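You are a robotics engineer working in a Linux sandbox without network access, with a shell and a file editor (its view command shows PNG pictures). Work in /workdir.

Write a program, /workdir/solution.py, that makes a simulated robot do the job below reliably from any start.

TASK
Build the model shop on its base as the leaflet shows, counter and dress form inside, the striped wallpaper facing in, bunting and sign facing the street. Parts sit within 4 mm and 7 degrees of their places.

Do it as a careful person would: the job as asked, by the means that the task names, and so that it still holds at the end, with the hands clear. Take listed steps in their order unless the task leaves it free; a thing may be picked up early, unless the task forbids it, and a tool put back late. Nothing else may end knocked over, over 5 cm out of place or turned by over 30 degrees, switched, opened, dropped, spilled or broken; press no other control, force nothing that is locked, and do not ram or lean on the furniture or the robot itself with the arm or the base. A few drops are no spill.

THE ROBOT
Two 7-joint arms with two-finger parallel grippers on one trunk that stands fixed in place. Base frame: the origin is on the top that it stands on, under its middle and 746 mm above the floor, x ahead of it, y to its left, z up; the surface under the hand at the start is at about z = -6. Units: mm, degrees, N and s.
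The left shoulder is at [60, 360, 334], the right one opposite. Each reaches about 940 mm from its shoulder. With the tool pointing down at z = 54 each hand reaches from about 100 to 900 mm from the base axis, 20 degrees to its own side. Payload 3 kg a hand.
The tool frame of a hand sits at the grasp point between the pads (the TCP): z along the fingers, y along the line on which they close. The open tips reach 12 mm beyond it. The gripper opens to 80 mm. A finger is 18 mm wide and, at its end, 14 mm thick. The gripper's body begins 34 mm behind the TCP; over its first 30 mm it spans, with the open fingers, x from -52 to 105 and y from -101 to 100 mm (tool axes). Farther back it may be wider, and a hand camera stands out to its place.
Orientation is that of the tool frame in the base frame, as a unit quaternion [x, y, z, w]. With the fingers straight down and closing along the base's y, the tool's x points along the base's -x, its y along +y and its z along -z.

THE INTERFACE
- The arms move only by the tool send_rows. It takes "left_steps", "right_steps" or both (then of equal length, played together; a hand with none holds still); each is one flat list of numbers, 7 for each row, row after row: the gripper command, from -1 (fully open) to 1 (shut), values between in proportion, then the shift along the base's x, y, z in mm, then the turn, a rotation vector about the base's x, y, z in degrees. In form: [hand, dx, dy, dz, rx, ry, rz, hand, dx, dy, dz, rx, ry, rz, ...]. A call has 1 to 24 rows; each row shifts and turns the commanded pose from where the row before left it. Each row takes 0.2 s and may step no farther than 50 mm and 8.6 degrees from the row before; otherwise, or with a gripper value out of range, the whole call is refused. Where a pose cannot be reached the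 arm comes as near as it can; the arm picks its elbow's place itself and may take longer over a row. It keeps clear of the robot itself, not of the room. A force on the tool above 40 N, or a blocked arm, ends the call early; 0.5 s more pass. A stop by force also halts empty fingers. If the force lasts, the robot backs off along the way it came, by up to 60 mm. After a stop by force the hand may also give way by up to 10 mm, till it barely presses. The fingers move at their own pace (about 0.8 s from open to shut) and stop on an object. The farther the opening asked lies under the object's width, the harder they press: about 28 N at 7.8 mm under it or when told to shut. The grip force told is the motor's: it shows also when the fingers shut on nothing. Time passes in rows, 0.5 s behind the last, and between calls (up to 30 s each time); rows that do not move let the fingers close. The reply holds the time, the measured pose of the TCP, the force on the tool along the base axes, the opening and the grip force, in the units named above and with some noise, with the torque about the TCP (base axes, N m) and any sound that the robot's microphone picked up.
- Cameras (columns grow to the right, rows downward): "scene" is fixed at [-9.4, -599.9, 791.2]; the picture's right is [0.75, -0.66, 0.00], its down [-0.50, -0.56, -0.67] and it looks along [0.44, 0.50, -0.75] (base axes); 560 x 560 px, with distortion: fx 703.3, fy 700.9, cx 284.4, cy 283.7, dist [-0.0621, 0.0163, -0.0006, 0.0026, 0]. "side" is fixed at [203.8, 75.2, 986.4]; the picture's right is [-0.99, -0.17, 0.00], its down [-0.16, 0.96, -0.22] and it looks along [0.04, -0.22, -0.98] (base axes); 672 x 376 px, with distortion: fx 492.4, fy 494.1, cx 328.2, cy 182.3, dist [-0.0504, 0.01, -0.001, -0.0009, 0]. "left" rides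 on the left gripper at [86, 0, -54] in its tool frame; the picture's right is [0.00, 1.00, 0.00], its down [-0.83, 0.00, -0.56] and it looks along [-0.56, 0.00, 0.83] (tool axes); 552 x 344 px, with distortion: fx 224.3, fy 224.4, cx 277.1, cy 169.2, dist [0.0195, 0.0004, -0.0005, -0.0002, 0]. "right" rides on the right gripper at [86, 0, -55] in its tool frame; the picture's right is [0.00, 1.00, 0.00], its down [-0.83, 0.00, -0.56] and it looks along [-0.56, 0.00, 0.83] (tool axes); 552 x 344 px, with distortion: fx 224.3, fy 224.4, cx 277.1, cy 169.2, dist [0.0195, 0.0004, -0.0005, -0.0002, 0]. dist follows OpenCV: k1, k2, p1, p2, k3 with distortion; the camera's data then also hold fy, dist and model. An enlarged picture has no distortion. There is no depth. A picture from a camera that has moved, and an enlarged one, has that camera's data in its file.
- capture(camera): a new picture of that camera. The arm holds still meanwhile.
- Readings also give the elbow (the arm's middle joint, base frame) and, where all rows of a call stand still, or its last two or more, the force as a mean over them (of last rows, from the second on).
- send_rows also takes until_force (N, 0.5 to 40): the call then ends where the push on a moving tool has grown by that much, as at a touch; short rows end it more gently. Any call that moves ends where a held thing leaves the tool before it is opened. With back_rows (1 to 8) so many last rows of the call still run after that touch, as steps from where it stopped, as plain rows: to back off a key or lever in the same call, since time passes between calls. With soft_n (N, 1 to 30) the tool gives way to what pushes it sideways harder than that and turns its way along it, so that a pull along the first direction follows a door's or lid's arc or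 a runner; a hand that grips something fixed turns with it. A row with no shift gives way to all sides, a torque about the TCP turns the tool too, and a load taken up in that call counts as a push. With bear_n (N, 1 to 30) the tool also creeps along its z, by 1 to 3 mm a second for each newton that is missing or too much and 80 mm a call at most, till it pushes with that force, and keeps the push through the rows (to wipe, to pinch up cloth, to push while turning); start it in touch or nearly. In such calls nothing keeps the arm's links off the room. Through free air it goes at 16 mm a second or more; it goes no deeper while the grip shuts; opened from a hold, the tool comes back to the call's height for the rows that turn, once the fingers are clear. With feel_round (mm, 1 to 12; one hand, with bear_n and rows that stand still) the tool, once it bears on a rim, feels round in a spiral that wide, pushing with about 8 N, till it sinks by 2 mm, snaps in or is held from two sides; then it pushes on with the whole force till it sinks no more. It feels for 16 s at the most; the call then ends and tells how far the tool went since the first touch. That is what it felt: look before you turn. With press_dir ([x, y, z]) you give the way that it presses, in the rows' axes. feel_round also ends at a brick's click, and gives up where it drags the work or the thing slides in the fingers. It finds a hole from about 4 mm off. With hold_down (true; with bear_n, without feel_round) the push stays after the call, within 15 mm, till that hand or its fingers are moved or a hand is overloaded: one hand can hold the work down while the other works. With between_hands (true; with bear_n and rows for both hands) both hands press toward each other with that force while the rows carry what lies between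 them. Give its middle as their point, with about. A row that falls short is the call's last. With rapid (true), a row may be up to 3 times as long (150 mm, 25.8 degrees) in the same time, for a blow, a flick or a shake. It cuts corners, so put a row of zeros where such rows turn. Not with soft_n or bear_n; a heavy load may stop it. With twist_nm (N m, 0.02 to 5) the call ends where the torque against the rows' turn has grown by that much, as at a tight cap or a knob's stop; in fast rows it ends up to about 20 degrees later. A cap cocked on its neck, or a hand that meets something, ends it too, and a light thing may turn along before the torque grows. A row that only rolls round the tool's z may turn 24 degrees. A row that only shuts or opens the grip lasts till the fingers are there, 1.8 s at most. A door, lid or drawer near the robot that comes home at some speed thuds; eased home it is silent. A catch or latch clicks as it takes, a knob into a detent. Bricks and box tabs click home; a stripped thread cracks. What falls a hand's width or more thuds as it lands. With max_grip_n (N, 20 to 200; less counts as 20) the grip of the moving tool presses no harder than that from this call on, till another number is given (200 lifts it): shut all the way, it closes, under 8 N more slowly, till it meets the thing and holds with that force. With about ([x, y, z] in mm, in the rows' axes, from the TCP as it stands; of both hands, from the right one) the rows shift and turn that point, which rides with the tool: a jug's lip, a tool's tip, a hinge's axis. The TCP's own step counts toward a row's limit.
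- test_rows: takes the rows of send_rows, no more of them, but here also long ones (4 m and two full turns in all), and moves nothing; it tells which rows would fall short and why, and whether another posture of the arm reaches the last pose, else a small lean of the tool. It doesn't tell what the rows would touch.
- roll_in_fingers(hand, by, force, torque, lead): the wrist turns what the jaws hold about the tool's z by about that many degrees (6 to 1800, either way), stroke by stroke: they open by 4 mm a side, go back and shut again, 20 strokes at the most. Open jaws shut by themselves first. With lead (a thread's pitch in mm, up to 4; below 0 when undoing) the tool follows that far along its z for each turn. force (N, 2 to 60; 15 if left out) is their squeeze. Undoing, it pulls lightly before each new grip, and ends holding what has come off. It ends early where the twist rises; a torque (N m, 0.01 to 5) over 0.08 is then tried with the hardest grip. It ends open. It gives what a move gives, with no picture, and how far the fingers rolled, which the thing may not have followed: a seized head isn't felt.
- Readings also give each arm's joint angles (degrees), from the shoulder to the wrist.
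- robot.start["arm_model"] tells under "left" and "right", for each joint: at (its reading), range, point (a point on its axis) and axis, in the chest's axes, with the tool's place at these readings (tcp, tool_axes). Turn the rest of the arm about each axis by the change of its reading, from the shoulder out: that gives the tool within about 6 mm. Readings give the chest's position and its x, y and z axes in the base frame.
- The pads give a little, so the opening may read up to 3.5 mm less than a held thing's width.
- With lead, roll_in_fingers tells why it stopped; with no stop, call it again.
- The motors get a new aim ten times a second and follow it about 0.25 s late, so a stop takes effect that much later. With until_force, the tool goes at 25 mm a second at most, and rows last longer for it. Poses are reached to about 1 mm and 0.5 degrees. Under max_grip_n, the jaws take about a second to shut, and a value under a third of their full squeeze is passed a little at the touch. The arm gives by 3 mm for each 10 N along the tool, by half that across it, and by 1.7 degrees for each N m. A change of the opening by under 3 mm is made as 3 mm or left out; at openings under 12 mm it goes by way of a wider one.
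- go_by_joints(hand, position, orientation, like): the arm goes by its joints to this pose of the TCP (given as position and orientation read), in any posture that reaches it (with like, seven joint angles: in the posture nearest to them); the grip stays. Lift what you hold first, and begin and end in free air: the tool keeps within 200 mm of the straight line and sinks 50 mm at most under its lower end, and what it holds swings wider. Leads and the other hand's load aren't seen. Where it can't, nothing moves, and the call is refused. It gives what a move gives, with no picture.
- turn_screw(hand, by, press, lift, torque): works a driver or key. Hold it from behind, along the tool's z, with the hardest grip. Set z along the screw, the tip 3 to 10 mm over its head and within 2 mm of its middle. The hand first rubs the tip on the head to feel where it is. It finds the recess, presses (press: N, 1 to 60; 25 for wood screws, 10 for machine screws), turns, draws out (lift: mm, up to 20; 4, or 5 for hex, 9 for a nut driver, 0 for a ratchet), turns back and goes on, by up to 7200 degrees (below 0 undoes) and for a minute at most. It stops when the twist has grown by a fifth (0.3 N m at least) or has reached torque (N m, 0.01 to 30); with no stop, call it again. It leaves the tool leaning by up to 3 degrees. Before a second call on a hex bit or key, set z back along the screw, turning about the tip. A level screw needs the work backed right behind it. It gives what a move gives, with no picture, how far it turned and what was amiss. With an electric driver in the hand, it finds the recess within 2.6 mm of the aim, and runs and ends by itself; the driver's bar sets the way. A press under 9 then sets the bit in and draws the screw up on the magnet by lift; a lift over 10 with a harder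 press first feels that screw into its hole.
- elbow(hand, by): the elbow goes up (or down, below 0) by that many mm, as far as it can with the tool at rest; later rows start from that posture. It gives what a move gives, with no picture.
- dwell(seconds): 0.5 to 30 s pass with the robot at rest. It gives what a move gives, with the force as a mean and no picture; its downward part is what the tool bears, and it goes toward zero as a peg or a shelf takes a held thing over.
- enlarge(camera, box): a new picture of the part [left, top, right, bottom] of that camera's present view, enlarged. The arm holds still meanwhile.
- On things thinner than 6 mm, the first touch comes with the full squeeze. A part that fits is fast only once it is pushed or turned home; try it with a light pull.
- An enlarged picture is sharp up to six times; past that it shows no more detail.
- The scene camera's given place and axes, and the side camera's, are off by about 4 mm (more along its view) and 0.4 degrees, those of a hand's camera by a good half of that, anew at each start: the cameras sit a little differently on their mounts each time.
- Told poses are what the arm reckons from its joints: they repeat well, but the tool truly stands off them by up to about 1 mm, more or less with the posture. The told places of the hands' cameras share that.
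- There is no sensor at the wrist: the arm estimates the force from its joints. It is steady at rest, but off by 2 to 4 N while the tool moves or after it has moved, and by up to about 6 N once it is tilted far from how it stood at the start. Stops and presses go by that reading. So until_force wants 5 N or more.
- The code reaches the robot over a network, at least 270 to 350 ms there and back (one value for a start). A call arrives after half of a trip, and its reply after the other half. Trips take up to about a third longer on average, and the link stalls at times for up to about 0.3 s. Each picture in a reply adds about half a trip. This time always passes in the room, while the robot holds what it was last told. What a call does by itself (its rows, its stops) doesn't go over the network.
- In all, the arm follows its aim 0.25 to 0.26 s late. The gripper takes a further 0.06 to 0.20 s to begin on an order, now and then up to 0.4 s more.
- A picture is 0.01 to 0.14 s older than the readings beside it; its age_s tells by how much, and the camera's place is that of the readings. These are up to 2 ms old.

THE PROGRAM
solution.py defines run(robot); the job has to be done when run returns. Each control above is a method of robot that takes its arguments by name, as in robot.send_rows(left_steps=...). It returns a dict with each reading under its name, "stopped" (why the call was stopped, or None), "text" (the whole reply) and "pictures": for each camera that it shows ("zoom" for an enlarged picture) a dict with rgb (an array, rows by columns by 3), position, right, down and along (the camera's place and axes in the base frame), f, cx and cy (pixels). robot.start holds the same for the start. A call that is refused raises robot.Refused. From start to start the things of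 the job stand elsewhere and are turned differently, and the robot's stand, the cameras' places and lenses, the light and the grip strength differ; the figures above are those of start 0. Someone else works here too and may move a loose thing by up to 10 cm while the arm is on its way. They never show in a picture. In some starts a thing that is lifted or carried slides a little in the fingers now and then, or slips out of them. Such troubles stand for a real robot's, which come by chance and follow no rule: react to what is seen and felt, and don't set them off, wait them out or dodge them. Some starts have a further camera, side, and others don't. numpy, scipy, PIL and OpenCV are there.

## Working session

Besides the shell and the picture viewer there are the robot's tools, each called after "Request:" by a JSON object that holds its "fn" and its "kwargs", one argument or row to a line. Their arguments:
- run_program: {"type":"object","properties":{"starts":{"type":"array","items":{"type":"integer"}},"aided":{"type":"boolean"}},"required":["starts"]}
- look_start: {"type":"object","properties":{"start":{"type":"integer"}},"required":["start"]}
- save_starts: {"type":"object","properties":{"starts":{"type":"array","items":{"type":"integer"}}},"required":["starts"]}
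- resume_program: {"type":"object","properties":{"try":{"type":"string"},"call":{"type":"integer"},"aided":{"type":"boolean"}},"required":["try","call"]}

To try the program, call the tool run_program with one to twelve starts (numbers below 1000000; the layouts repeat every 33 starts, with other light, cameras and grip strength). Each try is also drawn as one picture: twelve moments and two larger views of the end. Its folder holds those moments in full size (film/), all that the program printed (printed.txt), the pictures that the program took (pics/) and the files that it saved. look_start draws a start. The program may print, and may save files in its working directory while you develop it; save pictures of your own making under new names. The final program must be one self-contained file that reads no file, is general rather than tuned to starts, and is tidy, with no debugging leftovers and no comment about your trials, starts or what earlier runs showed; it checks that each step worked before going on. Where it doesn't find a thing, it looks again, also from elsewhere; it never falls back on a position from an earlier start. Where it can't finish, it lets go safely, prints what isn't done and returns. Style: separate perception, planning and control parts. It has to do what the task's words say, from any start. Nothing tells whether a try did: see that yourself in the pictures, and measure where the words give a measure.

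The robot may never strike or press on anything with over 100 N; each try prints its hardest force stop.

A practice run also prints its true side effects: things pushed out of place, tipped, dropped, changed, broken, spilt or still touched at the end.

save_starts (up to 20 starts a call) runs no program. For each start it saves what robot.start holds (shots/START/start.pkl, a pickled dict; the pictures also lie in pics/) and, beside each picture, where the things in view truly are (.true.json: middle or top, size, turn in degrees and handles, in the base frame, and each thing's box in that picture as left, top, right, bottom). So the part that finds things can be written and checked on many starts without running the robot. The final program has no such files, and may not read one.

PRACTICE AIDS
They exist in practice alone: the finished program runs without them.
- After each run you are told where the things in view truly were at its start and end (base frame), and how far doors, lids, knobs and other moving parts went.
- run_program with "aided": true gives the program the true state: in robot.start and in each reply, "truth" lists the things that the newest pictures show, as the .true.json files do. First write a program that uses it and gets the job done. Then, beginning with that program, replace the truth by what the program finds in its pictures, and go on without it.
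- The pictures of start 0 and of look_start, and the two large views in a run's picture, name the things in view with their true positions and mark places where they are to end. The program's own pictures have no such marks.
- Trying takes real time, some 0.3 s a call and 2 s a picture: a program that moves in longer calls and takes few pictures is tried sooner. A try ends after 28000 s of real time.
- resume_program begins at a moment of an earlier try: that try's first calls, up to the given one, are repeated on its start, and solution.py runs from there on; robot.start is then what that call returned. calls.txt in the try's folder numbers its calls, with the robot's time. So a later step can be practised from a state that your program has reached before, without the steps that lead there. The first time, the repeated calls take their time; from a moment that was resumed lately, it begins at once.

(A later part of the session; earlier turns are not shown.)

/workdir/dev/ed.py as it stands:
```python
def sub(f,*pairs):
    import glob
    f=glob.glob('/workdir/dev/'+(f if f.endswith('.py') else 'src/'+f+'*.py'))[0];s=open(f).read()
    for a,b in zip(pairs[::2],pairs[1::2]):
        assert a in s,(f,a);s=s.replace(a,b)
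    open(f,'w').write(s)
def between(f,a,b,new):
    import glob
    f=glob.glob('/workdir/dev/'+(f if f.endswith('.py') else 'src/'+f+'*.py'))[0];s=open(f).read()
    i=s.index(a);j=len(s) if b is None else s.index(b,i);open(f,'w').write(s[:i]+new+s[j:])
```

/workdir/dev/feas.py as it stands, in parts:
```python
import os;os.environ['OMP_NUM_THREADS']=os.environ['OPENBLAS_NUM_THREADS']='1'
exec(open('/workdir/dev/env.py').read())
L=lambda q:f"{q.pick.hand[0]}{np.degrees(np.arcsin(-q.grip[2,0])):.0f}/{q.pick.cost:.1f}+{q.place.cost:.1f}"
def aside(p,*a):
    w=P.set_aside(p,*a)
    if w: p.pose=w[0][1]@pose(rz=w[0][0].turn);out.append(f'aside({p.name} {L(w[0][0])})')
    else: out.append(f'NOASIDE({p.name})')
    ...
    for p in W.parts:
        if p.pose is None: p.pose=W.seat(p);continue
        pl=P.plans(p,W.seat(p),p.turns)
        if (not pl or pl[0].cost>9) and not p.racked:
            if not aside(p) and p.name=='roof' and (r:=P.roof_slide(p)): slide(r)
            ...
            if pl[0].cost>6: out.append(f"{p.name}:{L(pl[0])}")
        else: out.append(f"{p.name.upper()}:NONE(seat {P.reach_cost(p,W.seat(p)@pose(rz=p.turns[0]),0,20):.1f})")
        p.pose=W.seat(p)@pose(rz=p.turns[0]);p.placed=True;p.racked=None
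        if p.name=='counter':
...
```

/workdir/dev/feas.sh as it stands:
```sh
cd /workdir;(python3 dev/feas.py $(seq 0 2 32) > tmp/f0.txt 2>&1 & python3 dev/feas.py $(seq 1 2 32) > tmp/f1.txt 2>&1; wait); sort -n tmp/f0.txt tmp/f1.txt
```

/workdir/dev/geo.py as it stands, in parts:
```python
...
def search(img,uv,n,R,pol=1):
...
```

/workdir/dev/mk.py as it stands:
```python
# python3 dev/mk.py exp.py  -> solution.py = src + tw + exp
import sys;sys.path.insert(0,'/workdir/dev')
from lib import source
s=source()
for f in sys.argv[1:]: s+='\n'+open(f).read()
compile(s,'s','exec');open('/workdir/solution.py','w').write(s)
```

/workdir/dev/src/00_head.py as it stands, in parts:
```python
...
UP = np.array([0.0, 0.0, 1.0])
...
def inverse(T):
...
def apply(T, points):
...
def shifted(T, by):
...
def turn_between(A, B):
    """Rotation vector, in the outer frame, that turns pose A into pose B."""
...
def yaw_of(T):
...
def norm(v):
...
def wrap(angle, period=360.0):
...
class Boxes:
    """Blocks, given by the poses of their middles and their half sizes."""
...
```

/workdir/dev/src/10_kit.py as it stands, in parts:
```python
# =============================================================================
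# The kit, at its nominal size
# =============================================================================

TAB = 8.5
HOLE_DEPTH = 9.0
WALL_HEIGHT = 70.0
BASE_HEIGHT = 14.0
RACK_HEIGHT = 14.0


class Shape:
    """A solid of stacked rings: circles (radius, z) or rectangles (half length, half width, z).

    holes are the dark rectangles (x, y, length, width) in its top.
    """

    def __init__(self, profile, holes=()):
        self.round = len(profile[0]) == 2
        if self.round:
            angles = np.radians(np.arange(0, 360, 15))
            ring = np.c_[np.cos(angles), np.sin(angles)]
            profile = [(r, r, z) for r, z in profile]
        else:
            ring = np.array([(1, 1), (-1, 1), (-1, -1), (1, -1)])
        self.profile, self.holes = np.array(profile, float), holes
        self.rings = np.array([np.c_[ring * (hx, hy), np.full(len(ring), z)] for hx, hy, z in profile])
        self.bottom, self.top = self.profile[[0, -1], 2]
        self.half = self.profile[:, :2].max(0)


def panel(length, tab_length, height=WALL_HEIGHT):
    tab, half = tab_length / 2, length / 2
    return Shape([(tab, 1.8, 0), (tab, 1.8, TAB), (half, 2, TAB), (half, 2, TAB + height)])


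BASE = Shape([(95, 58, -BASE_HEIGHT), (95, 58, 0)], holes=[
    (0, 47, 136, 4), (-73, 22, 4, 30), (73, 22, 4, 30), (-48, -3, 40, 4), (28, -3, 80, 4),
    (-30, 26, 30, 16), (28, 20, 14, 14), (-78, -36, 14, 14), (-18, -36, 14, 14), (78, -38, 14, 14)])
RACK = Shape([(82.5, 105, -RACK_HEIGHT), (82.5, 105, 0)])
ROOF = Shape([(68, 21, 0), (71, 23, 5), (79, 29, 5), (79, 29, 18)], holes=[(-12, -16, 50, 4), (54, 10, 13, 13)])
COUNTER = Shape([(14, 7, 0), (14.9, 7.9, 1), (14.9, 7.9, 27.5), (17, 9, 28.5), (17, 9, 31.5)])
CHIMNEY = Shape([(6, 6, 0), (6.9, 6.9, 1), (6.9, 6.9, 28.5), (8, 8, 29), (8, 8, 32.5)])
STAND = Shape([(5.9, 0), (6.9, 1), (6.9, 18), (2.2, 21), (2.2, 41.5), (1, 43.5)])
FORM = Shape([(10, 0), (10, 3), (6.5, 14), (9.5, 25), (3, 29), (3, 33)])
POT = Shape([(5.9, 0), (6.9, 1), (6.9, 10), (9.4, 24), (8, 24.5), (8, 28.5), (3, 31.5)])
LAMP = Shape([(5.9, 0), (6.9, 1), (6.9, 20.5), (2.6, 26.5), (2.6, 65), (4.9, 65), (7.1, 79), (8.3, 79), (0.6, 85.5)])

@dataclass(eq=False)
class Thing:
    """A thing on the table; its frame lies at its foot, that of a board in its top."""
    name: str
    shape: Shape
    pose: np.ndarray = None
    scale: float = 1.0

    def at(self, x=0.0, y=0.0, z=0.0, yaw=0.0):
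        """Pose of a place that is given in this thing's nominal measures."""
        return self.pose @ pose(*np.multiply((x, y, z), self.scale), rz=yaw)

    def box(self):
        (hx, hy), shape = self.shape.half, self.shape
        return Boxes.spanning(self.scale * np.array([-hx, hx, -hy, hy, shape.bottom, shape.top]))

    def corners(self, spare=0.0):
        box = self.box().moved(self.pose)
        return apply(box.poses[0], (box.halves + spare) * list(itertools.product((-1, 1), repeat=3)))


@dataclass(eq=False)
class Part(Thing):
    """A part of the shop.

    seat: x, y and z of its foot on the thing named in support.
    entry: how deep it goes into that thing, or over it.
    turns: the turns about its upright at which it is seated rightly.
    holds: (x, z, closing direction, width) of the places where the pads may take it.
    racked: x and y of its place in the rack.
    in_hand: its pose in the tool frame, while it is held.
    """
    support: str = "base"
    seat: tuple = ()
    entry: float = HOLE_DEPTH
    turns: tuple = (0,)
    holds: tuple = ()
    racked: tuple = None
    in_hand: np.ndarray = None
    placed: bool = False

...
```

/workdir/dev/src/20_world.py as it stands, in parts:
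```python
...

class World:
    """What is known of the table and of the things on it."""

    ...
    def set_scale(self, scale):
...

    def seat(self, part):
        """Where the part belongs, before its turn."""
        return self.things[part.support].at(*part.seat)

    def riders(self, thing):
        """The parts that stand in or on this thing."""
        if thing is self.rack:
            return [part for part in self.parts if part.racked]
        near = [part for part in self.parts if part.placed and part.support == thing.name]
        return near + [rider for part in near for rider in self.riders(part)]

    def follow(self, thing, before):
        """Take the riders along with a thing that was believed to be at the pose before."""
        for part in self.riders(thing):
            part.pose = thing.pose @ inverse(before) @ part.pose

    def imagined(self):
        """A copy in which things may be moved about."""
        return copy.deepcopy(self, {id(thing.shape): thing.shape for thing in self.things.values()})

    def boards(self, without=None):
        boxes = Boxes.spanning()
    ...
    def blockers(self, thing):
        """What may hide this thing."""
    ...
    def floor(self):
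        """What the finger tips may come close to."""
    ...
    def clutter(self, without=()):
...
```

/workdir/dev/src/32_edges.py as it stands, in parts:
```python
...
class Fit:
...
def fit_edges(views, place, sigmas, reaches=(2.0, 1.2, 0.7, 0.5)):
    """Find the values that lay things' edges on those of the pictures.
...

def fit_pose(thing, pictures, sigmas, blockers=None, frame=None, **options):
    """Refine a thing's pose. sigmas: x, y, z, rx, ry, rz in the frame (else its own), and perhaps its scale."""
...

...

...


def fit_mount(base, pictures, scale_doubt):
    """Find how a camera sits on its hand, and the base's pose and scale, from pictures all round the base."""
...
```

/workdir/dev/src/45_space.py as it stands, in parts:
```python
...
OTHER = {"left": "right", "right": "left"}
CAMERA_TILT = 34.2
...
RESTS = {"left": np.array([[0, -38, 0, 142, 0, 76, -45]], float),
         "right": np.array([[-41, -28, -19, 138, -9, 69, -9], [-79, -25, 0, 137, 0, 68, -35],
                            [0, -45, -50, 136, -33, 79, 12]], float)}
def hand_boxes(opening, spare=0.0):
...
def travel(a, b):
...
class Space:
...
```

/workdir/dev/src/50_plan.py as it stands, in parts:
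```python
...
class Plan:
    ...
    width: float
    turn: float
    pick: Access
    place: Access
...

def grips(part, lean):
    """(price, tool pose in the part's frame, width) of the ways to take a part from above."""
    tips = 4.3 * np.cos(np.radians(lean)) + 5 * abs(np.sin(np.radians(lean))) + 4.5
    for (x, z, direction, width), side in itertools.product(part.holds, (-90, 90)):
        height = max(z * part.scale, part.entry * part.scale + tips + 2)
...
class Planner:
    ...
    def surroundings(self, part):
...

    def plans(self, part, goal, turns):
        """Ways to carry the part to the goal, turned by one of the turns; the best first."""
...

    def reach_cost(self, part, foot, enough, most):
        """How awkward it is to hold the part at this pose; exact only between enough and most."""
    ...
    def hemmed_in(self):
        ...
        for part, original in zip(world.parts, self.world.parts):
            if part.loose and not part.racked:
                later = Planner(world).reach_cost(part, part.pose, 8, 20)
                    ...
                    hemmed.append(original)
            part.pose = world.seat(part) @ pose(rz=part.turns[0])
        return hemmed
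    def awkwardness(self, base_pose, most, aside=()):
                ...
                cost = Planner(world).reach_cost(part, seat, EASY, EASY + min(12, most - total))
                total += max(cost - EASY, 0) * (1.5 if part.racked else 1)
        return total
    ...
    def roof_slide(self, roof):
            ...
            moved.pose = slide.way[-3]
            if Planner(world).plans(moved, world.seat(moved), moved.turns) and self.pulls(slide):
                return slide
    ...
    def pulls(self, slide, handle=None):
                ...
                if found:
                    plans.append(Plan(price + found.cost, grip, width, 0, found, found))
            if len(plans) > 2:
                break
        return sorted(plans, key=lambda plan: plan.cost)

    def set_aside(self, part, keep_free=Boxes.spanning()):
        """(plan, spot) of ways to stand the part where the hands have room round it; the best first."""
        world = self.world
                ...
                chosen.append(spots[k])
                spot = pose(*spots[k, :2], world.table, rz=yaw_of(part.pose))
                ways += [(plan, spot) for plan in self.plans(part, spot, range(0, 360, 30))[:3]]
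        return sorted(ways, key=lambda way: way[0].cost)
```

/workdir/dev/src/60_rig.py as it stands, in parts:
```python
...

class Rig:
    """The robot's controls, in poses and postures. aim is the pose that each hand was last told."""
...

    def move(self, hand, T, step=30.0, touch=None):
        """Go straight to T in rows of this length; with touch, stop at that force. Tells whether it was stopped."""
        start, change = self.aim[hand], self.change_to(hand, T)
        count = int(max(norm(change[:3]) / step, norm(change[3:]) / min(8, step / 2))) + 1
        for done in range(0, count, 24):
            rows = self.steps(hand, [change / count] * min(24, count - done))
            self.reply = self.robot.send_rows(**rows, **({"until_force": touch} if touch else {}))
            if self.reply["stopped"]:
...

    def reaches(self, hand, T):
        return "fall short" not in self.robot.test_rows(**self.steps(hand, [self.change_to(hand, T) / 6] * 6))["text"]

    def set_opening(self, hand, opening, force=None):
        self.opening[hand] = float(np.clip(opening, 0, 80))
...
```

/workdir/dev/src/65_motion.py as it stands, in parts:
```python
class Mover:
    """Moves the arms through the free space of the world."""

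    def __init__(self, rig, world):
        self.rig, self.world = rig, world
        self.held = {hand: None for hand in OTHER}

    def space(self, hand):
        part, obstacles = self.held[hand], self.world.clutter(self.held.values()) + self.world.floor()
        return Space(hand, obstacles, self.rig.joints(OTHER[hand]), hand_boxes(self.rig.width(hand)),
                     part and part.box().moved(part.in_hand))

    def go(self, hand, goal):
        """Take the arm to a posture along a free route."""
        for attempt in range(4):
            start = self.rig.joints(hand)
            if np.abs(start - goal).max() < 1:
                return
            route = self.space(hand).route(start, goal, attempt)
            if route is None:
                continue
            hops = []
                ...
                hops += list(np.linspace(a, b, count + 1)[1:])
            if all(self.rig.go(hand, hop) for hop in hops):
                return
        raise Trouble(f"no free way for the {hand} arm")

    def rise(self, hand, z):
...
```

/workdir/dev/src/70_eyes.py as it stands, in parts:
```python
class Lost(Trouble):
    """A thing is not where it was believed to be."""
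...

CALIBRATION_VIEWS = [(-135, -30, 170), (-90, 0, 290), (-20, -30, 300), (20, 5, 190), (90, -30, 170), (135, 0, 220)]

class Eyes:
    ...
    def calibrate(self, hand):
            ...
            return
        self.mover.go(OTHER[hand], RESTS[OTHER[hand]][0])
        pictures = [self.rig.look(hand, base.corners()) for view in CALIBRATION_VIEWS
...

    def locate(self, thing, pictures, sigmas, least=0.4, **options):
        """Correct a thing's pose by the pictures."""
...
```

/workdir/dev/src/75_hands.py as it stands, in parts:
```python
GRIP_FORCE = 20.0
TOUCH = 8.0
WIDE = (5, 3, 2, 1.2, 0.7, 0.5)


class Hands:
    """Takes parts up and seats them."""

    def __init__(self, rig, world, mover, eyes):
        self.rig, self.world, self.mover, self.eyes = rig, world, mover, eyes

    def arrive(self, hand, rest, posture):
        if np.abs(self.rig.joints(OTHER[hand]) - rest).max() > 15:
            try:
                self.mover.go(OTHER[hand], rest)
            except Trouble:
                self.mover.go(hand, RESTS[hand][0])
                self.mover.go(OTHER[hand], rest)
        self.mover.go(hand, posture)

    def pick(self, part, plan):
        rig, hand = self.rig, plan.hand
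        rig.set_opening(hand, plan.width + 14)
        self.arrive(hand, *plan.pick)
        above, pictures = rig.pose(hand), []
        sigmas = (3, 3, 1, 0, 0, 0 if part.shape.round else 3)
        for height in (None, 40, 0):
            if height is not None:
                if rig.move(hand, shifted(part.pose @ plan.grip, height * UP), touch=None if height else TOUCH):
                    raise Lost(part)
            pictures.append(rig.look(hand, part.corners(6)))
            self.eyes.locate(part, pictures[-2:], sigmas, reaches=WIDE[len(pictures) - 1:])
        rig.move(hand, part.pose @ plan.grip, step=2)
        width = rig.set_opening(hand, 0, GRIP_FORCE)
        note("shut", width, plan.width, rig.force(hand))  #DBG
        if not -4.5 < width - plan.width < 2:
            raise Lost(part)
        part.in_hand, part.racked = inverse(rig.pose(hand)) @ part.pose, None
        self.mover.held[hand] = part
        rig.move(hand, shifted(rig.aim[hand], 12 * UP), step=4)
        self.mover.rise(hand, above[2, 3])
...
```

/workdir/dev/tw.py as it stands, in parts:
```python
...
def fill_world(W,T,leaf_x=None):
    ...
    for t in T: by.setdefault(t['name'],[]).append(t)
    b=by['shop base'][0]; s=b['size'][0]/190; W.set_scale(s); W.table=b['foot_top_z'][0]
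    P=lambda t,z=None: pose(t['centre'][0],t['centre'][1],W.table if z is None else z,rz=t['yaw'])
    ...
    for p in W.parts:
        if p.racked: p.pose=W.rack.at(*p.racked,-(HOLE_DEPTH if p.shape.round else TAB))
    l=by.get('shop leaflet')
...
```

```bash
cd /workdir && cp -r dev/src dev/src_old1 && cat > tmp/p.py <<'E'
import sys;sys.path.insert(0,'/workdir/dev')
from ed import *
sub('10','RACK = Shape([(82.5, 105, -RACK_HEIGHT), (82.5, 105, 0)])','''RACK = Shape([(82.5, 105, -RACK_HEIGHT), (82.5, 105, 0)], holes=[
    (0, 90, 136, 4), (0, 45, 80, 4), (-40, 0, 40, 4), (45, 0, 30, 4), (-45, -45, 30, 4), (-35, -90, 50, 4),
    (45, -90, 14, 14)])''')
between('10','@dataclass(eq=False)\nclass Part',None,'''@dataclass
class Hold:
    """How a part is held: pose is its pose in the tool frame."""
    hand: str
    pose: np.ndarray
    width: float


@dataclass(eq=False)
class Part(Thing):
    """A part of the shop.

    seat: x, y and z of its foot on the thing named in support.
    entry: how deep it goes into that thing, or over it.
    turns: the turns about its upright at which it is seated rightly.
    berth: x, y and z of its foot in the rack, if it has a place there.
    sidestep: how far beside its seat, along y, it comes down past its neighbours.
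    pads: (x, z, closing direction, width) of the places where the fingers may take it.
    carrier: the name of the thing that it stands in now.
    """
    support: str = "base"
    seat: tuple = ()
    entry: float = HOLE_DEPTH
    turns: tuple = (0,)
    berth: tuple = None
    sidestep: float = 0.0
    pads: tuple = ()
    carrier: str = None
    hold: Hold = None

    @property
    def placed(self):
        return self.carrier == self.support

    @property
    def loose(self):
        return self.pose is not None and not self.hold and not self.carrier


def kit_parts():
    """The parts in the order of the leaflet's steps."""
    def wall(name, shape, seat, turn, berth, offsets=(0,), z=0.0, **more):
        return Part(name, shape, seat=(*seat, z - TAB), entry=TAB, turns=(turn,), berth=(*berth, -TAB),
                    pads=[(offset, shape.top - 14, 90, 4) for offset in offsets], **more)

    def turned(name, shape, seat, height, width, **more):
        return Part(name, shape, seat=seat, turns=tuple(range(0, 360, 15)),
                    pads=[(0, height, direction, width) for direction in range(0, 180, 15)], **more)

    return [
        Part("counter", COUNTER, seat=(-30, 26, -HOLE_DEPTH), turns=(0, 180),
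             pads=[(0, 26, 90, 18), (0, 26, 0, 34), (10, 26, 90, 18), (-10, 26, 90, 18)]),
        turned("stand", STAND, (28, 20, -HOLE_DEPTH), 18, 14),
        turned("dress form", FORM, (0, 0, 30), 25, 18, support="stand", entry=13.5),
        wall("long wall", panel(150, 136), (0, 47), 0, (0, 90), (0, -25, 25)),
        wall("left wall", panel(44, 30), (-73, 22), -90, (-45, -45), sidestep=-4),
        wall("right wall", panel(44, 30), (73, 22), 90, (45, 0), sidestep=-4),
        wall("window", panel(94, 80), (28, -3), 0, (0, 45), (0, -24, 24), sidestep=-4),
        wall("gate", panel(54, 40), (-48, -3), 0, (-40, 0), sidestep=-5),
        Part("roof", ROOF, seat=(0, 22, WALL_HEIGHT - 5), entry=5, pads=[(x, 14, 90, 58) for x in (0, -20, 20)]),
        Part("chimney", CHIMNEY, support="roof", seat=(54, 10, ROOF.top - HOLE_DEPTH), turns=(0, 90, 180, 270),
             pads=[(0, 27, 0, 16), (0, 27, 90, 16)]),
        wall("sign", panel(64, 50, 24), (-12, -16), 0, (-35, -90), z=ROOF.top, support="roof"),
        turned("lamp", LAMP, (78, -38, -HOLE_DEPTH), 78, 16, berth=(45, -90, -HOLE_DEPTH)),
        turned("left pot", POT, (-78, -36, -HOLE_DEPTH), 23.5, 18),
        turned("middle pot", POT, (-18, -36, -HOLE_DEPTH), 23.5, 18),
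    ]

''')
sub('10','        self.half = self.profile[:, :2].max(0)\n','        self.half = self.profile[:, :2].max(0)\n        self.flat = self.half[1] < 3\n')
sub('20','class World:','''@dataclass
class Goal:
    """A place for a part: in the frame of its support or, with none, on the bare table."""
    support: Thing
    place: np.ndarray
    turns: tuple
    entry: float = 0.0
    sidestep: float = 0.0

    def pose(self, turn):
        return (self.support.pose if self.support else np.eye(4)) @ self.place @ pose(rz=turn)


class World:''')
between('20','    def seat(self, part)','    def follow','''    def seat(self, part):
        """Where the part belongs."""
        return Goal(self.things[part.support], pose(*np.multiply(part.seat, part.scale)), part.turns,
                    part.entry * part.scale, part.sidestep)

    def berth(self, part):
        return Goal(self.rack, pose(*np.multiply(part.berth, part.scale)), part.turns if part.shape.round else (0,),
                    part.entry * part.scale)

    def seated_pose(self, part):
        return self.seat(part).pose(part.turns[0])

    def riders(self, thing):
        """The parts that stand in or on this thing."""
        near = [part for part in self.parts if part.carrier == thing.name]
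        return near + [rider for part in near for rider in self.riders(part)]

    def held(self, hand):
        return next((part for part in self.parts if part.hold and part.hold.hand == hand), None)

''')
sub('50','''    turn: float
    pick''','''    goal: Goal
    turn: float
    pick''','part.holds','part.pads')
between('50','    def plans(self','    def reach_cost','''    def plans(self, part, goal):
        """Ways to carry the part to the goal; the best first."""
        around, known, plans = self.surroundings(part), {}, []

        def access(hand, foot, grip, width, spare):
            key = (hand, spare, round(width), *((foot @ grip)[:3].round(2) + 0.0).ravel())
            if key not in known:
                known[key] = self.access(hand, foot @ grip, hand_boxes(width, spare), self.lift(foot), *around)
            return known[key]

        def endings(price, hand, grip, width, pick=None):
            places = {turn: access(hand, goal.pose(turn), grip, width, RELEASE_SPARE) for turn in goal.turns}
            return cheapest_first(Plan(price + place.cost + travel((pick or place).above, place.above) / 400,
                                       grip, width, goal, turn, pick, place) for turn, place in places.items() if place)

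        if part.hold:
            return endings(0, part.hold.hand, inverse(part.hold.pose), part.hold.width)
        for lean in LEANS:
            for (price, grip, width), hand in itertools.product(grips(part, lean), OTHER):
                if len(plans) < 3 or cheapest_first(plans)[0].cost > price + 1.5:
                    if pick := access(hand, part.pose, grip, width, PICK_SPARE):
                        plans += endings(price + pick.cost, hand, grip, width, pick)[:1]
        return cheapest_first(plans)

''')
sub('50','def grips(part','''def cheapest_first(plans):
    return sorted(plans, key=lambda plan: plan.cost)


def grips(part''','part.loose and not part.racked','part.loose','world.seat(part) @ pose(rz=part.turns[0])','world.seated_pose(part)','1.5 if part.racked else 1','1.5 if part.berth else 1',
 'world.seat(moved), moved.turns)','world.seat(moved))','Plan(price + found.cost, grip, width, 0, found, found)','Plan(price + found.cost, grip, width, None, 0, found, found)',
 '''            if len(plans) > 2:
                break
        return sorted(plans, key=lambda plan: plan.cost)''','''            if len(plans) > 2:
                break
        return cheapest_first(plans)''','"""(plan, spot) of ways to stand','"""Ways to stand',
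 '''                spot = pose(*spots[k, :2], world.table, rz=yaw_of(part.pose))
                ways += [(plan, spot) for plan in self.plans(part, spot, range(0, 360, 30))[:3]]
        return sorted(ways, key=lambda way: way[0].cost)''','''                spot = pose(*spots[k, :2], world.table, rz=yaw_of(part.pose))
                ways += self.plans(part, Goal(None, spot, tuple(range(0, 360, 30))))[:3]
        return cheapest_first(ways)''')
between('32','def fit_pose','def fit_mount','''def fit_pose(group, pictures, sigmas, blockers, frame=None, **options):
    """Refine the pose of things that move as one. blockers(thing) gives what may hide a thing.

    sigmas: x, y, z, rx, ry, rz in the frame (else in that of the first thing), and perhaps the scale.
    """
    frame = group[0].pose if frame is None else frame
    starts, scale = [inverse(frame) @ thing.pose for thing in group], group[0].scale

    def place(values):
        moved, growth = frame @ pose(*values[:6]), values[6:].sum()
        for thing, start in zip(group, starts):
            thing.pose, thing.scale = moved @ shifted(start, start[:3, 3] * growth), scale * (1 + growth)

    return fit_edges([(thing, picture, blockers(thing)) for thing in group for picture in pictures], place,
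                     np.maximum(sigmas, 1e-4), **options)


''')
sub('60','''class Rig:''','''class OutOfReach(Trouble):
    """The robot would not go where a plan wanted it."""


class Lost(Trouble):
    """A thing is not where it was believed to be."""

    def __init__(self, thing):
        super().__init__(f"the {thing.name} is not where it was")
        self.thing = thing


class Rig:''')
between('60','    def reaches(','    def set_opening','''    def require_reach(self, hand, T, any_posture=False):
        rows = self.steps(hand, [self.change_to(hand, T) / 6] * 6)
        text = self.robot.test_rows(**rows)["text"]
        if "fall short" in text and not (any_posture and "another posture of the arm reaches" in text):
            note("UNREACHED", text)  #DBG
            raise OutOfReach(f"the {hand} hand does not reach {T[:3, 3].round()}")

''')
between('65','class Mover','    def go(','''class Mover:
    """Moves the arms through the free space of the world."""

    def __init__(self, rig, world):
        self.rig, self.world = rig, world

    def space(self, hand):
        world, part = self.world, self.world.held(hand)
        return Space(hand, world.clutter([part]) + world.floor(), self.rig.joints(OTHER[hand]),
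                     hand_boxes(self.rig.width(hand)), part and part.box().moved(part.hold.pose))

    def check_load(self, hand):
        """Keep track of what the hand holds, and notice when it has left the fingers."""
        part = self.world.held(hand)
        if part:
            part.pose = self.rig.pose(hand) @ part.hold.pose
            if self.rig.width(hand) < EMPTY_WIDTH:
                part.hold = None
                raise Lost(part)

''')
sub('65','class Mover','EMPTY_WIDTH = 1.2\n\n\nclass Mover','''            if all(self.rig.go(hand, hop) for hop in hops):
                return
        raise Trouble(f"no free way for the {hand} arm")
''','''            arrived = all(self.rig.go(hand, hop) for hop in hops)
            self.check_load(hand)
            if arrived:
                return
        raise OutOfReach(f"there is no free way for the {hand} arm")

    def park(self, hand, rest=None):
        """Take an arm out of the other one's way."""
        rest = RESTS[hand][0] if rest is None else rest
        if np.abs(self.rig.joints(hand) - rest).max() > 15:
            try:
                self.go(hand, rest)
            except OutOfReach:
                self.go(OTHER[hand], RESTS[OTHER[hand]][0])
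                self.go(hand, rest)
''')
between('70','class Lost','CALIBRATION_VIEWS','')
sub('70','self.mover.go(OTHER[hand], RESTS[OTHER[hand]][0])','self.mover.park(OTHER[hand])','CALIBRATION_VIEWS = [','WIDE = (5, 3, 2, 1.2, 0.7, 0.5)\nNARROW = WIDE[2:]\nCALIBRATION_VIEWS = [')
between('70','    def locate(',None,'''    def locate(self, thing, pictures, sigmas, reaches, least=0.4, frame=None):
        """Correct a thing's pose by the pictures, and take along what stands in it."""
        world, before = self.world, thing.pose
        fit = fit_pose([thing], pictures, sigmas, world.blockers, frame, reaches=reaches)
        shot(thing, pictures[-1], world.blockers(thing), fit)  #DBG
        if fit.share < least and fit.count > 15:
            thing.pose = before
            raise Lost(thing)
        world.follow(thing, before)
        return fit

    def sight(self, hand, thing, reaches, others=()):
        """Correct the pose of a thing that stands in a hand's view, by way of the board that it stands in."""
        while getattr(thing, "carrier", None) and thing.shape is not ROOF:
            thing = self.world.things[thing.carrier]
        picture = self.rig.look(hand, thing.corners(6))
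        sigmas = (3, 3, 1, 0.15, 0.15, 0 if thing.shape.round else 2.5)
        self.locate(thing, [*others, picture], sigmas, reaches)
        return picture

    def check_hold(self, part, reaches):
        """See how a part sits in the fingers. A panel shows its edge alone, which tells little along its face."""
        hold = part.hold
        self.mover.check_load(hold.hand)
        picture = self.rig.look(hold.hand, part.corners(12))
        start = picture.tool @ hold.pose
        sigmas = (0, 0.4, 0, 0.3, 0, 0.5) if part.shape.flat else (1.5, 0.4, 0.8, 0.3, 2, 0.5 * (not part.shape.round))
        merits = {}
        for sag in (0,) if part.shape.flat else (0, 3, 6, 9, 12):
            part.pose = shifted(start, -sag * UP)
            fit = fit_pose([part], [picture], sigmas, self.world.blockers, picture.tool, reaches=reaches)
            merits[sag] = fit.share - 0.06 * (sag > 0)
        part.pose = shifted(start, -max(merits, key=merits.get) * UP)
        note("sags", np.array(list(merits.values())))  #DBG
        self.locate(part, [picture], sigmas, reaches, 0, picture.tool)
        hold.pose = inverse(picture.tool) @ part.pose
        return picture

    def inspect(self, part):
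        """Show a held part to the other hand's camera, to see whether it has slid in the fingers."""
        rig, hold = self.rig, part.hold
        hand, watcher, side = hold.hand, OTHER[hold.hand], 1 if hold.hand == "left" else -1
        self.mover.park(watcher)
        grip = inverse(hold.pose)
        square = np.degrees(np.arctan2(grip[0, 1], grip[1, 1]))
        shown = [self.mover.space(hand).best_posture([pose(340, 70 * side, 200, rz=square + turn) @ grip], rig.joints(hand))
                 for turn in (-25, 25, 155, 205)]
        if not any(shown):
            return
        self.mover.go(hand, min(filter(None, shown), key=lambda found: found[0])[1])
        if self.aim(watcher, part.corners().mean(0), 90 * side, 40, 260):
            picture, start, fits = rig.look(watcher, part.corners(25)), part.pose, []
            hidden = hand_boxes(hold.width).moved(rig.pose(hand))
            for sag, swing in itertools.product((0, 6, 12, 18), (0, -6, 6)):
                part.pose = shifted(rig.pose(hand) @ pose(ry=swing) @ hold.pose, -sag * UP)
                fit = fit_pose([part], [picture], (4, 0.5, 4, 0.3, 5, 0.3), lambda _: hidden, rig.pose(hand), reaches=WIDE)
                fits.append((fit.share, part.pose))
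            share, part.pose = max(fits, key=lambda found: found[0])
            shot(part, picture, hidden, Fit(np.r_[(part.pose - start)[:3, 3], turn_between(start, part.pose)], share, 0, 0))  #DBG
            if share > 0.4 and norm((part.pose - start)[:3, 3]) > 2:
                hold.pose = inverse(rig.pose(hand)) @ part.pose

''')
open('/workdir/dev/src/75_hands.py','w').write('''
GRIP_FORCE = 20.0
TOUCH = 8.0
SEATED = 2.5


class Hands:
    """Takes parts up, puts them down and slides things over the table."""

    def __init__(self, rig, world, planner, mover, eyes):
        self.rig, self.world, self.planner, self.mover, self.eyes = rig, world, planner, mover, eyes
        self.way_out = {}

    def arrive(self, access):
        self.mover.park(OTHER[access.hand], access.rest)
        self.mover.go(access.hand, access.above)
        self.way_out[access.hand] = self.rig.aim[access.hand]

    def withdraw(self):
        """Take a hand that is down at the work up again, the way it came."""
        while self.way_out:
            hand, above = self.way_out.popitem()
            start = self.rig.aim[hand]
            self.rig.move(hand, shifted(start, np.clip(above[2, 3] - start[2, 3], 0, 15) * UP), step=4)
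            self.rig.move(hand, shifted(start, (above - start)[:3, 3]), step=20)

    def let_go(self, hand, width):
        self.rig.set_opening(hand, width + RELEASE_SPARE)
        if part := self.world.held(hand):
            part.hold = None

    def approach(self, part, plan):
        """Bring the fingers down to a part, looking at it on the way."""
        rig, hand = self.rig, plan.pick.hand
        rig.set_opening(hand, plan.width and plan.width + PICK_SPARE)
        self.arrive(plan.pick)
        rig.require_reach(hand, part.pose @ plan.grip)
        pictures = [self.eyes.sight(hand, part, WIDE)]
        lift = self.planner.lift(part.pose)
        for height in (40, 0):
            if rig.move(hand, shifted(part.pose @ plan.grip, lift * height / lift[2]), 20, None if height else TOUCH):
                raise Lost(part)
            if part.carrier:
                pictures.append(rig.look(hand, part.corners(6)))
            pictures.append(self.eyes.sight(hand, part, WIDE[1:], pictures[-1:]))
        rig.move(hand, part.pose @ plan.grip, step=2)

    def shut(self, part, plan):
        hand = plan.pick.hand
        width = self.rig.set_opening(hand, 0, GRIP_FORCE)
        note("shut", width, plan.width, self.rig.force(hand))  #DBG
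        if not max(plan.width - 4.5, EMPTY_WIDTH) < width < plan.width + 2:
            self.let_go(hand, max(width, plan.width))
            raise Lost(part)

    def pick(self, part, plan):
        hand = plan.pick.hand
        self.approach(part, plan)
        self.shut(part, plan)
        in_hand = inverse(self.rig.pose(hand)) @ part.pose
        part.hold, part.carrier = Hold(hand, in_hand, plan.width), None
        self.withdraw()
        self.mover.check_load(hand)

    def put(self, part, plan):
        """Lower a held part onto its goal, and let it go once it is home."""
        rig, hand, goal = self.rig, plan.place.hand, plan.goal

        def tool_at(height, sidestep=0.0):
            return goal.pose(0) @ pose(0, sidestep, height, rz=plan.turn) @ inverse(part.hold.pose)

        def height():
            self.mover.check_load(hand)
            return (part.pose - goal.pose(0))[2, 3]

        def look(reaches):
            picture = self.eyes.check_hold(part, reaches)
            if goal.support:
                self.eyes.sight(hand, goal.support, reaches, [picture])

        self.arrive(plan.place)
        look(WIDE)
        rig.require_reach(hand, tool_at(0))
        rig.move(hand, tool_at(height(), goal.sidestep))
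        self.way_out[hand] = tool_at(height())
        for gap, step in ((25, 5), (5, 2.5)):
            if rig.move(hand, tool_at(goal.entry + gap, goal.sidestep), step, TOUCH):
                note("blocked at", height())  #DBG
                raise Blocked(part)
        look(NARROW)
        rig.move(hand, tool_at(goal.entry + 3), 2, TOUCH)
        rig.move(hand, tool_at(-4), 1.2, TOUCH)
        note("pushed", height(), rig.force(hand), bool(rig.reply["stopped"]))  #DBG
        if goal.support and SEATED < height() < goal.entry + SEATED:
            rig.feel(hand, 4, 8)
            note("after feel", height(), (inverse(goal.pose(0)) @ part.pose)[:2, 3])  #DBG
        if abs(height()) > SEATED:
            raise Blocked(part)
        self.let_go(hand, plan.width)
        part.pose, part.carrier = goal.pose(plan.turn), goal.support and goal.support.name
        self.withdraw()
        picture = self.eyes.sight(hand, part, WIDE)
        self.eyes.locate(part, [rig.look(hand, part.corners(8))], (0.5, 0.5, 1, 2, 2, 0 if part.shape.round else 1), NARROW, 0)  #DBG

    def slide(self, slide, plan, handle=None):
        """Draw a thing along its way, by a handle or else with the finger tips pressed on its top."""
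        rig, hand, thing = self.rig, plan.pick.hand, slide.thing
        self.approach(handle or thing, plan)
        if handle:
            self.shut(handle, plan)
        else:
            rig.move(hand, shifted(rig.aim[hand], -6 * UP), 1, TOUCH)
        start, before = rig.aim[hand], thing.pose
        lift = (self.way_out[hand] - start)[2, 3] * UP
        for T in slide.way[1:]:
            if rig.move(hand, T @ inverse(slide.way[0]) @ start, 5, touch=handle and 20, bear=None if handle else 8):
                break
        thing.pose = shifted(rig.aim[hand], (start - rig.aim[hand])[2, 3] * UP) @ inverse(start) @ before
        self.world.follow(thing, before)
        self.let_go(hand, plan.width)
        self.way_out[hand] = shifted(rig.aim[hand], lift)
        self.withdraw()

''')
sub('60','''class Rig:''','''class Blocked(Trouble):
    """A held part did not go home."""

    def __init__(self, part):
        super().__init__(f"the {part.name} does not go home")
        self.part = part


class Rig:''','step=30.0, touch=None):','step=30.0, touch=None, bear=None):',
 '''with touch, stop at that force. Tells whether it was stopped."""
''','''with touch, stop at that force. Tells whether it was stopped."""
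        options = {name: force for name, force in (("until_force", touch), ("bear_n", bear)) if force}
''','**({"until_force": touch} if touch else {})','**options')
open('/workdir/dev/src/80_job.py','w').write('''
# =============================================================================
# The job
# =============================================================================

ATTEMPTS = 10
AWKWARD = 9.0


class Builder:
    def __init__(self, robot):
        self.rig, self.world = Rig(robot), World()
        self.planner = Planner(self.world)
        self.mover = Mover(self.rig, self.world)
        self.eyes = Eyes(self.rig, self.world, self.planner, self.mover)
        self.hands = Hands(self.rig, self.world, self.planner, self.mover, self.eyes)
        self.refusals = 0

    def build(self):
        self.eyes.survey()
        first, *others = self.world.parts
        self.insist(self.fit, first)
        self.insist(self.make_room, first)
        for part in others:
            self.insist(self.fit, part)

    def insist(self, step, *arguments):
        """Take a step again and again, each time after seeing what stood in its way."""
        trouble, self.refusals = None, 0
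        for _ in range(ATTEMPTS):
            try:
                self.hands.withdraw()
                if isinstance(trouble, Lost):
                    self.eyes.search(trouble.thing)
                if isinstance(trouble, Blocked):
                    self.eyes.inspect(trouble.part)
                return step(*arguments)
            except Trouble as caught:
                note("TROUBLE", caught)  #DBG
                trouble = caught
                self.refusals += isinstance(trouble, OutOfReach)
        raise trouble

    def choose(self, plans, part):
        """The best of the plans, or a later one for each that the robot has refused."""
        if not plans:
            raise Trouble(f"no hand has a way to move the {part.name}")
        return plans[self.refusals % len(plans)]

    def carry(self, part, plans):
        plan = self.choose(plans, part)
        note("====", part.name, plan.place.hand, plan.cost, "lean", np.degrees(np.arcsin(-plan.grip[2, 0])), "to", plan.goal.support and plan.goal.support.name)  #DBG
        if not part.hold:
            self.hands.pick(part, plan)
        self.hands.put(part, plan)

    def slide(self, slide, handle=None):
        thing = slide.thing
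        swept = Boxes(slide.way @ thing.box().poses, np.repeat(thing.box().halves, len(slide.way), 0))
        for part in slide.blockers:
            self.carry(part, self.planner.set_aside(part, swept))
        slide.blockers = []
        note("==== slide", thing.name, (slide.way[-1] - slide.way[0])[:2, 3], turn_between(slide.way[0], slide.way[-1])[2])  #DBG
        self.hands.slide(slide, self.choose(self.planner.pulls(slide, handle), thing), handle)
        self.eyes.search(thing)

    def fit(self, part):
        """Seat a part, by way of a better place on the table where the hands need that."""
        planner, world = self.planner, self.world
        if part.placed:
            return
        plans = planner.plans(part, world.seat(part))
        if part.hold and self.refusals:
            plans = []
        if not plans or plans[0].cost > AWKWARD and part.loose:
            if ways := planner.plans(part, world.berth(part)) if part.berth else planner.set_aside(part):
                self.carry(part, ways)
            elif part.shape is ROOF and (slide := planner.roof_slide(part)):
                self.slide(slide)
            plans = planner.plans(part, world.seat(part))
        self.carry(part, plans)

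    def make_room(self, handle):
        """Slide the base to where all seats are in reach, and clear away parts that the shop would hem in."""
        if slide := self.planner.base_slide(handle):
            self.slide(slide, handle)
        for part in self.planner.hemmed_in():
            if ways := self.planner.set_aside(part):
                self.carry(part, ways)


def run(robot):
    robot = Spy(robot)  #DBG
    builder = Builder(robot)
    try:
        builder.build()
    except Trouble as trouble:
        print(f"Stopped: {trouble}.")
    builder.hands.withdraw()
    report(builder, robot)  #DBG
''')
sub('tw.py',"        if p.racked: p.pose=W.rack.at(*p.racked,-(HOLE_DEPTH if p.shape.round else TAB))","        if p.berth: p.pose=W.rack.at(*p.berth);p.carrier='rack'")
sub('feas.py',"p.pose=w[0][1]@pose(rz=w[0][0].turn);out.append(f'aside({p.name} {L(w[0][0])})')","p.pose=w[0].goal.pose(w[0].turn);out.append(f'aside({p.name} {L(w[0])})')",
"W.seat(p),p.turns)","W.seat(p))","W.seat(p)@pose(rz=p.turns[0])","W.seated_pose(p)","p.pose=W.seat(p);","p.pose=W.seated_pose(p);","not p.racked","not p.berth","p.placed=True;p.racked=None","p.carrier=p.support")
E
python3 tmp/p.py && cat dev/lib.py && bash dev/feas.sh | cut -c1-220
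```

```text
import glob
def source(pats=('*',)):
    fs=sorted(set(f for p in pats for f in glob.glob(f'/workdir/dev/src/{p}.py')))
    return ''.join(open(f).read() for f in fs)
0 7s [0.6]
1 11s counter:r-30/0.3+4.5 [44.0] slide base[114.  71.]120 ->0.9 3s
2 13s [2.8] aside(middle pot l30/2.8+0.8) middle pot:l-40/1.1+2.0
3 9s aside(counter r-58/0.4+0.2) [2.3]
4 9s [1.1]
5 13s [31.6] slide base[83. 36.]105 ->1.2 5s
6 10s [12.4] slide base[50.  2.]-60 ->1.5 4s middle pot:r-40/1.6+1.0
7 11s [3.1] aside(middle pot l40/2.1+0.8) middle pot:l30/0.8+3.8
8 9s [2.7] NOASIDE(roof) slide roof[-25.  -4.]0 middle pot:l-30/0.7+4.0
9 9s counter:r-50/1.0+0.4 [2.8]
10 12s [4.0] slide base[32. 15.]-60 ->1.0 3s aside(roof r0/0.3+0.4) chimney:r-58/0.5+0.1
11 4s [1.8] middle pot:r40/0.4+2.3
12 7s [2.4]
13 6s [2.6] middle pot:l30/0.7+3.3
14 14s [5.1] slide base[-1. 25.]-30 ->1.9 4s aside(middle pot l30/4.2+0.4)
15 5s [1.5]
16 11s counter:r-50/0.5+2.6 [44.2] slide base[92. 53.]90 ->1.1 4s chimney:l-30/3.5+0.6
17 14s [18.0] aside(roof r0/0.4+0.4) slide base[82. 38.]-60 ->1.5 6s hem aside(middle pot l30/1.3+0.5)
18 9s [1.7]
19 17s [28.2] aside(roof r0/0.7+0.3) slide base[84. 65.]-75 ->1.5 8s
20 7s [3.1] left pot:l-50/1.0+0.8
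21 6s [2.4]
22 9s [1.6] NOASIDE(roof) aside(middle pot r12/0.3+0.5) slide roof[-25.  -3.]0 middle pot:r-40/0.1+3.2
23 9s [5.2] slide base[79. -3.]-75 ->0.4 3s
24 9s [3.7] slide base[50. 26.]-45 ->1.4 4s chimney:r-50/2.0+0.5 middle pot:r-58/0.4+0.7
25 6s [0.8]
26 17s [16.1] aside(dress form r-12/0.5+0.7) slide base[24.  6.]-120 ->0.9 7s hem aside(middle pot l40/3.2+0.5)
27 7s [2.3] middle pot:l30/1.5+3.0
28 19s [44.2] aside(dress form l0/0.6+0.5) aside(roof l-12/1.8+0.4) slide base[ -7. 152.]0 ->1.0 13s
29 12s [1.5] hem aside(roof r0/0.2+1.3)
30 6s [2.5] middle pot:l30/1.0+3.1
31 14s [2.0] hem aside(chimney l30/1.3+0.4) aside(middle pot r-12/1.2+0.2)
32 6s [1.1] aside(left pot l0/1.6+1.0)
```

```bash
cd /workdir && ls runs/020_start0 runs/018_start0 | head -40; head -c 2500 runs/018_start0/printed.txt; tail -3 runs/018_start0/calls.txt | cut -c1-300; du -sh runs; df -h . | tail -1
```

```text
runs/018_start0:
001_stand.jpg
002_stand.jpg
003_stand.jpg
004_stand.jpg
005_base.jpg
006_stand.jpg
007_base.jpg
008_stand.jpg
009_base.jpg
010_stand.jpg
011_counter.jpg
012_counter.jpg
013_counter.jpg
014_counter.jpg
015_base.jpg
016_counter.jpg
017_base.jpg
018_counter.jpg
019_base.jpg
020_counter.jpg
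021_dress_form.jpg
022_dress_form.jpg
023_dress_form.jpg
024_dress_form.jpg
025_base.jpg
026_dress_form.jpg
027_base.jpg
028_dress_form.jpg
029_base.jpg
030_dress_form.jpg
031_long_wall.jpg
032_long_wall.jpg
033_long_wall.jpg
034_long_wall.jpg
035_base.jpg
036_long_wall.jpg
037_base.jpg
038_long_wall.jpg
039_base.jpg
gate blocked
253 422.6 s send_rows
254 422.9 s enlarge
255 423.3 s capture
604M	runs
/dev/vda        252G  2.2G   79G   3% /
```

```bash
cd /workdir && cat > dev/e_truth.py <<'E'
def _survey(self):
    W=self.world;T=self.rig.robot.start['truth']
    for h in OTHER: self.mover.rise(h,380)
    self.mover.park('right');self.aim('left',np.array([330,-170,0]),0,-CAMERA_TILT,430);self.rig.look('left')
    T=list(self.rig.robot.seen.values())
    fill_world(W,T,max([t['centre'][0] for t in T if t['name'] in NAMES.values()])+65)
    for h in OTHER: self.calibrate(h)
def _search(self,thing):
    W=self.world;r=self.rig.robot;r.seen.clear()
    h='right' if W.held('left') else 'left'
    self.mover.park(OTHER[h]);self.aim(h,np.array([330,-170,0]),0,-CAMERA_TILT,430);p=self.rig.look(h)
    p=self.rig.look(h,apply(pose(*thing.pose[:2,3]),[(-130,-130,0),(130,130,0)]));keep(f"search{LOG['n']}",p)
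    T=[t for t in r.seen.values() if t['name']==NAMES[thing.name]]
    if not T: note('no truth for',thing.name);return
    t=min(T,key=lambda t:norm(t['centre'][:2]-thing.pose[:2,3]));note('SEARCH',thing.name,'was',thing.pose[:3,3],'is',t['centre'],t['yaw'],t['tilt'],t['foot_top_z'])
    if t['tilt']>10 or isinstance(thing,Part) and not thing.carrier and t['foot_top_z'][0]>W.table+2: raise Skip()
    B=thing.pose
    if getattr(thing,'carrier',None) and norm(t['centre'][:2]-B[:2,3])<4: return
    thing.pose=pose(*t['centre'][:2],W.table-thing.shape.bottom*thing.scale,rz=t['yaw']);W.follow(thing,B)
    if isinstance(thing,Part): thing.carrier=None
class Skip(Exception): pass
_insist=Builder.insist
def _ins(self,step,part):
    try:
        if part.support!='base' and not self.world.things[part.support].placed: return
        _insist(self,step,part)
    except (Skip,Trouble) as e:
        print('SKIP',part.name,e);note('SKIP',part.name,e);self.hands.withdraw()
        if part.hold: raise Trouble('held')
        if not part.carrier: part.pose=None
Builder.insist=_ins;Eyes.survey=_survey;Eyes.search=_search
E
cat >> dev/tw.py <<'E'
def report(b,robot):
    W=b.world
    if not robot.start.get('truth'): return
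    try:
        b.mover.park('right');robot.seen.clear()
        for hd in (90,-90):
            b.eyes.aim('left',W.base.at(z=30)[:3,3],yaw_of(W.base.pose)+hd,0,300);keep(f'end{hd}',b.rig.look('left',W.base.corners(60)))
    except Trouble as e: note('report',e)
    T=list(robot.seen.values());t=[t for t in T if t['name']=='shop base'][0];s=W.base.scale
    B=pose(*t['centre'],rz=t['yaw'])@pose(z=7*s);V=World();V.set_scale(s);V.base.pose=B;bad=[]
    for p in V.parts:
        p.pose=V.seated_pose(p);c=p.at(z=p.shape.top/2)[:3,3];C=[t for t in T if t['name']==NAMES[p.name]]
        if not C: note('END',p.name,'unseen');continue
        t=min(C,key=lambda t:norm(t['centre']-c));d=(t['centre']-c)@B[:3,:3];dy=min(abs(wrap(t['yaw']-yaw_of(B)-a)) for a in p.turns)*(not p.shape.round)
        note('END',p.name,d.round(1),t['tilt'],dy)
        if norm(d)>2.6 or t['tilt']>4 or dy>4: bad.append((p.name,d.round(1).tolist(),t['tilt'],round(dy)))
    print('t',LOG['t'],'BAD',bad)
E
python3 dev/mk.py dev/tw.py dev/e_truth.py
```

```text
(no output)
```

Request:
{"fn": "run_program", "kwargs": {
  "starts": [4],
  "aided": true
}}

```text
start 4: the program ran to its end; ended at 1225 s after 747 calls; force stops 0; side effects: shop chimney is still touched; picture: runs/021_start4/film.png
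truly, at the start (base frame, mm): shop base middle [155.0, -94.0, -1.0], turned 171.0 degrees; shop counter middle [339.0, -101.0, 9.0], turned 146.0 degrees; dress form stand middle [109.0, -191.0, 15.0], turned 134.0 degrees; dress form middle [436.0, -346.0, 10.0], turned -138.0 degrees; long shop wall middle [493.0, 55.0, 40.0], turned -93.0 degrees; short shop wall middle [349.0, 110.0, 40.0], turned -93.0 degrees; short shop wall middle [393.0, 10.0, 40.0], turned -93.0 degrees; gate panel middle [397.0, 102.0, 40.0], turned -93.0 degrees; window panel middle [444.0, 57.0, 40.0], turned -93.0 degrees; shop roof middle [463.0, -164.0, 2.0], turned 141.0 degrees; shop sign middle [300.0, 101.0, 15.0], turned -93.0 degrees; chimney middle [294.0, -185.0, 9.0], turned -78.0 degrees; rose pot middle [254.0, -321.0, 8.0], turned -68.0 degrees; rose pot middle [251.0, -255.0, 8.0], turned 41.0 degrees; street lamp middle [296.0, 15.0, 44.0], turned -93.0 degrees; book page middle [336.0, -558.0, 6.0], turned -97.0 degrees
truly, at the end (base frame, mm): shop base middle [153.0, -101.0, -1.0], turned 170.0 degrees; shop counter middle [180.0, -135.0, 14.0], turned 170.0 degrees; dress form stand middle [119.0, -117.0, 21.0], turned 101.0 degrees; dress form middle [119.0, -117.0, 47.0], turned 109.0 degrees; long shop wall middle [144.0, -151.0, 40.0], turned 170.0 degrees; short shop wall middle [226.0, -139.0, 40.0], turned 80.0 degrees; short shop wall middle [71.0, -111.0, 40.0], turned -100.0 degrees; gate panel middle [204.0, -107.0, 40.0], turned 170.0 degrees; window panel middle [123.0, -93.0, 40.0], turned 170.0 degrees; shop roof middle [148.0, -125.0, 87.0], turned 170.0 degrees; shop sign middle [300.0, 101.0, 15.0], turned -93.0 degrees; chimney middle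 [159.0, -130.0, 235.0], turned -78.0 degrees; rose pot middle [254.0, -321.0, 8.0], turned -68.0 degrees; rose pot middle [251.0, -255.0, 8.0], turned 41.0 degrees; street lamp middle [296.0, 15.0, 44.0], turned -93.0 degrees; book back board middle [269.0, -741.0, 14.0], turned -97.0 degrees
SKIP chimney the roof is not where it was
Stopped: held.
t 1224.4 BAD [('chimney', [-69.6, -7.2, 130.5], 30, 22), ('sign', [-96.7, -231.0, -90.1], 0, 97), ('lamp', [-205.3, -97.8, 0.8], 0, 0), ('left pot', [-38.6, 173.7, -5.9], 0, 0), ('middle pot', [-103.7, 173.7, -5.9], 0, 0)]
```

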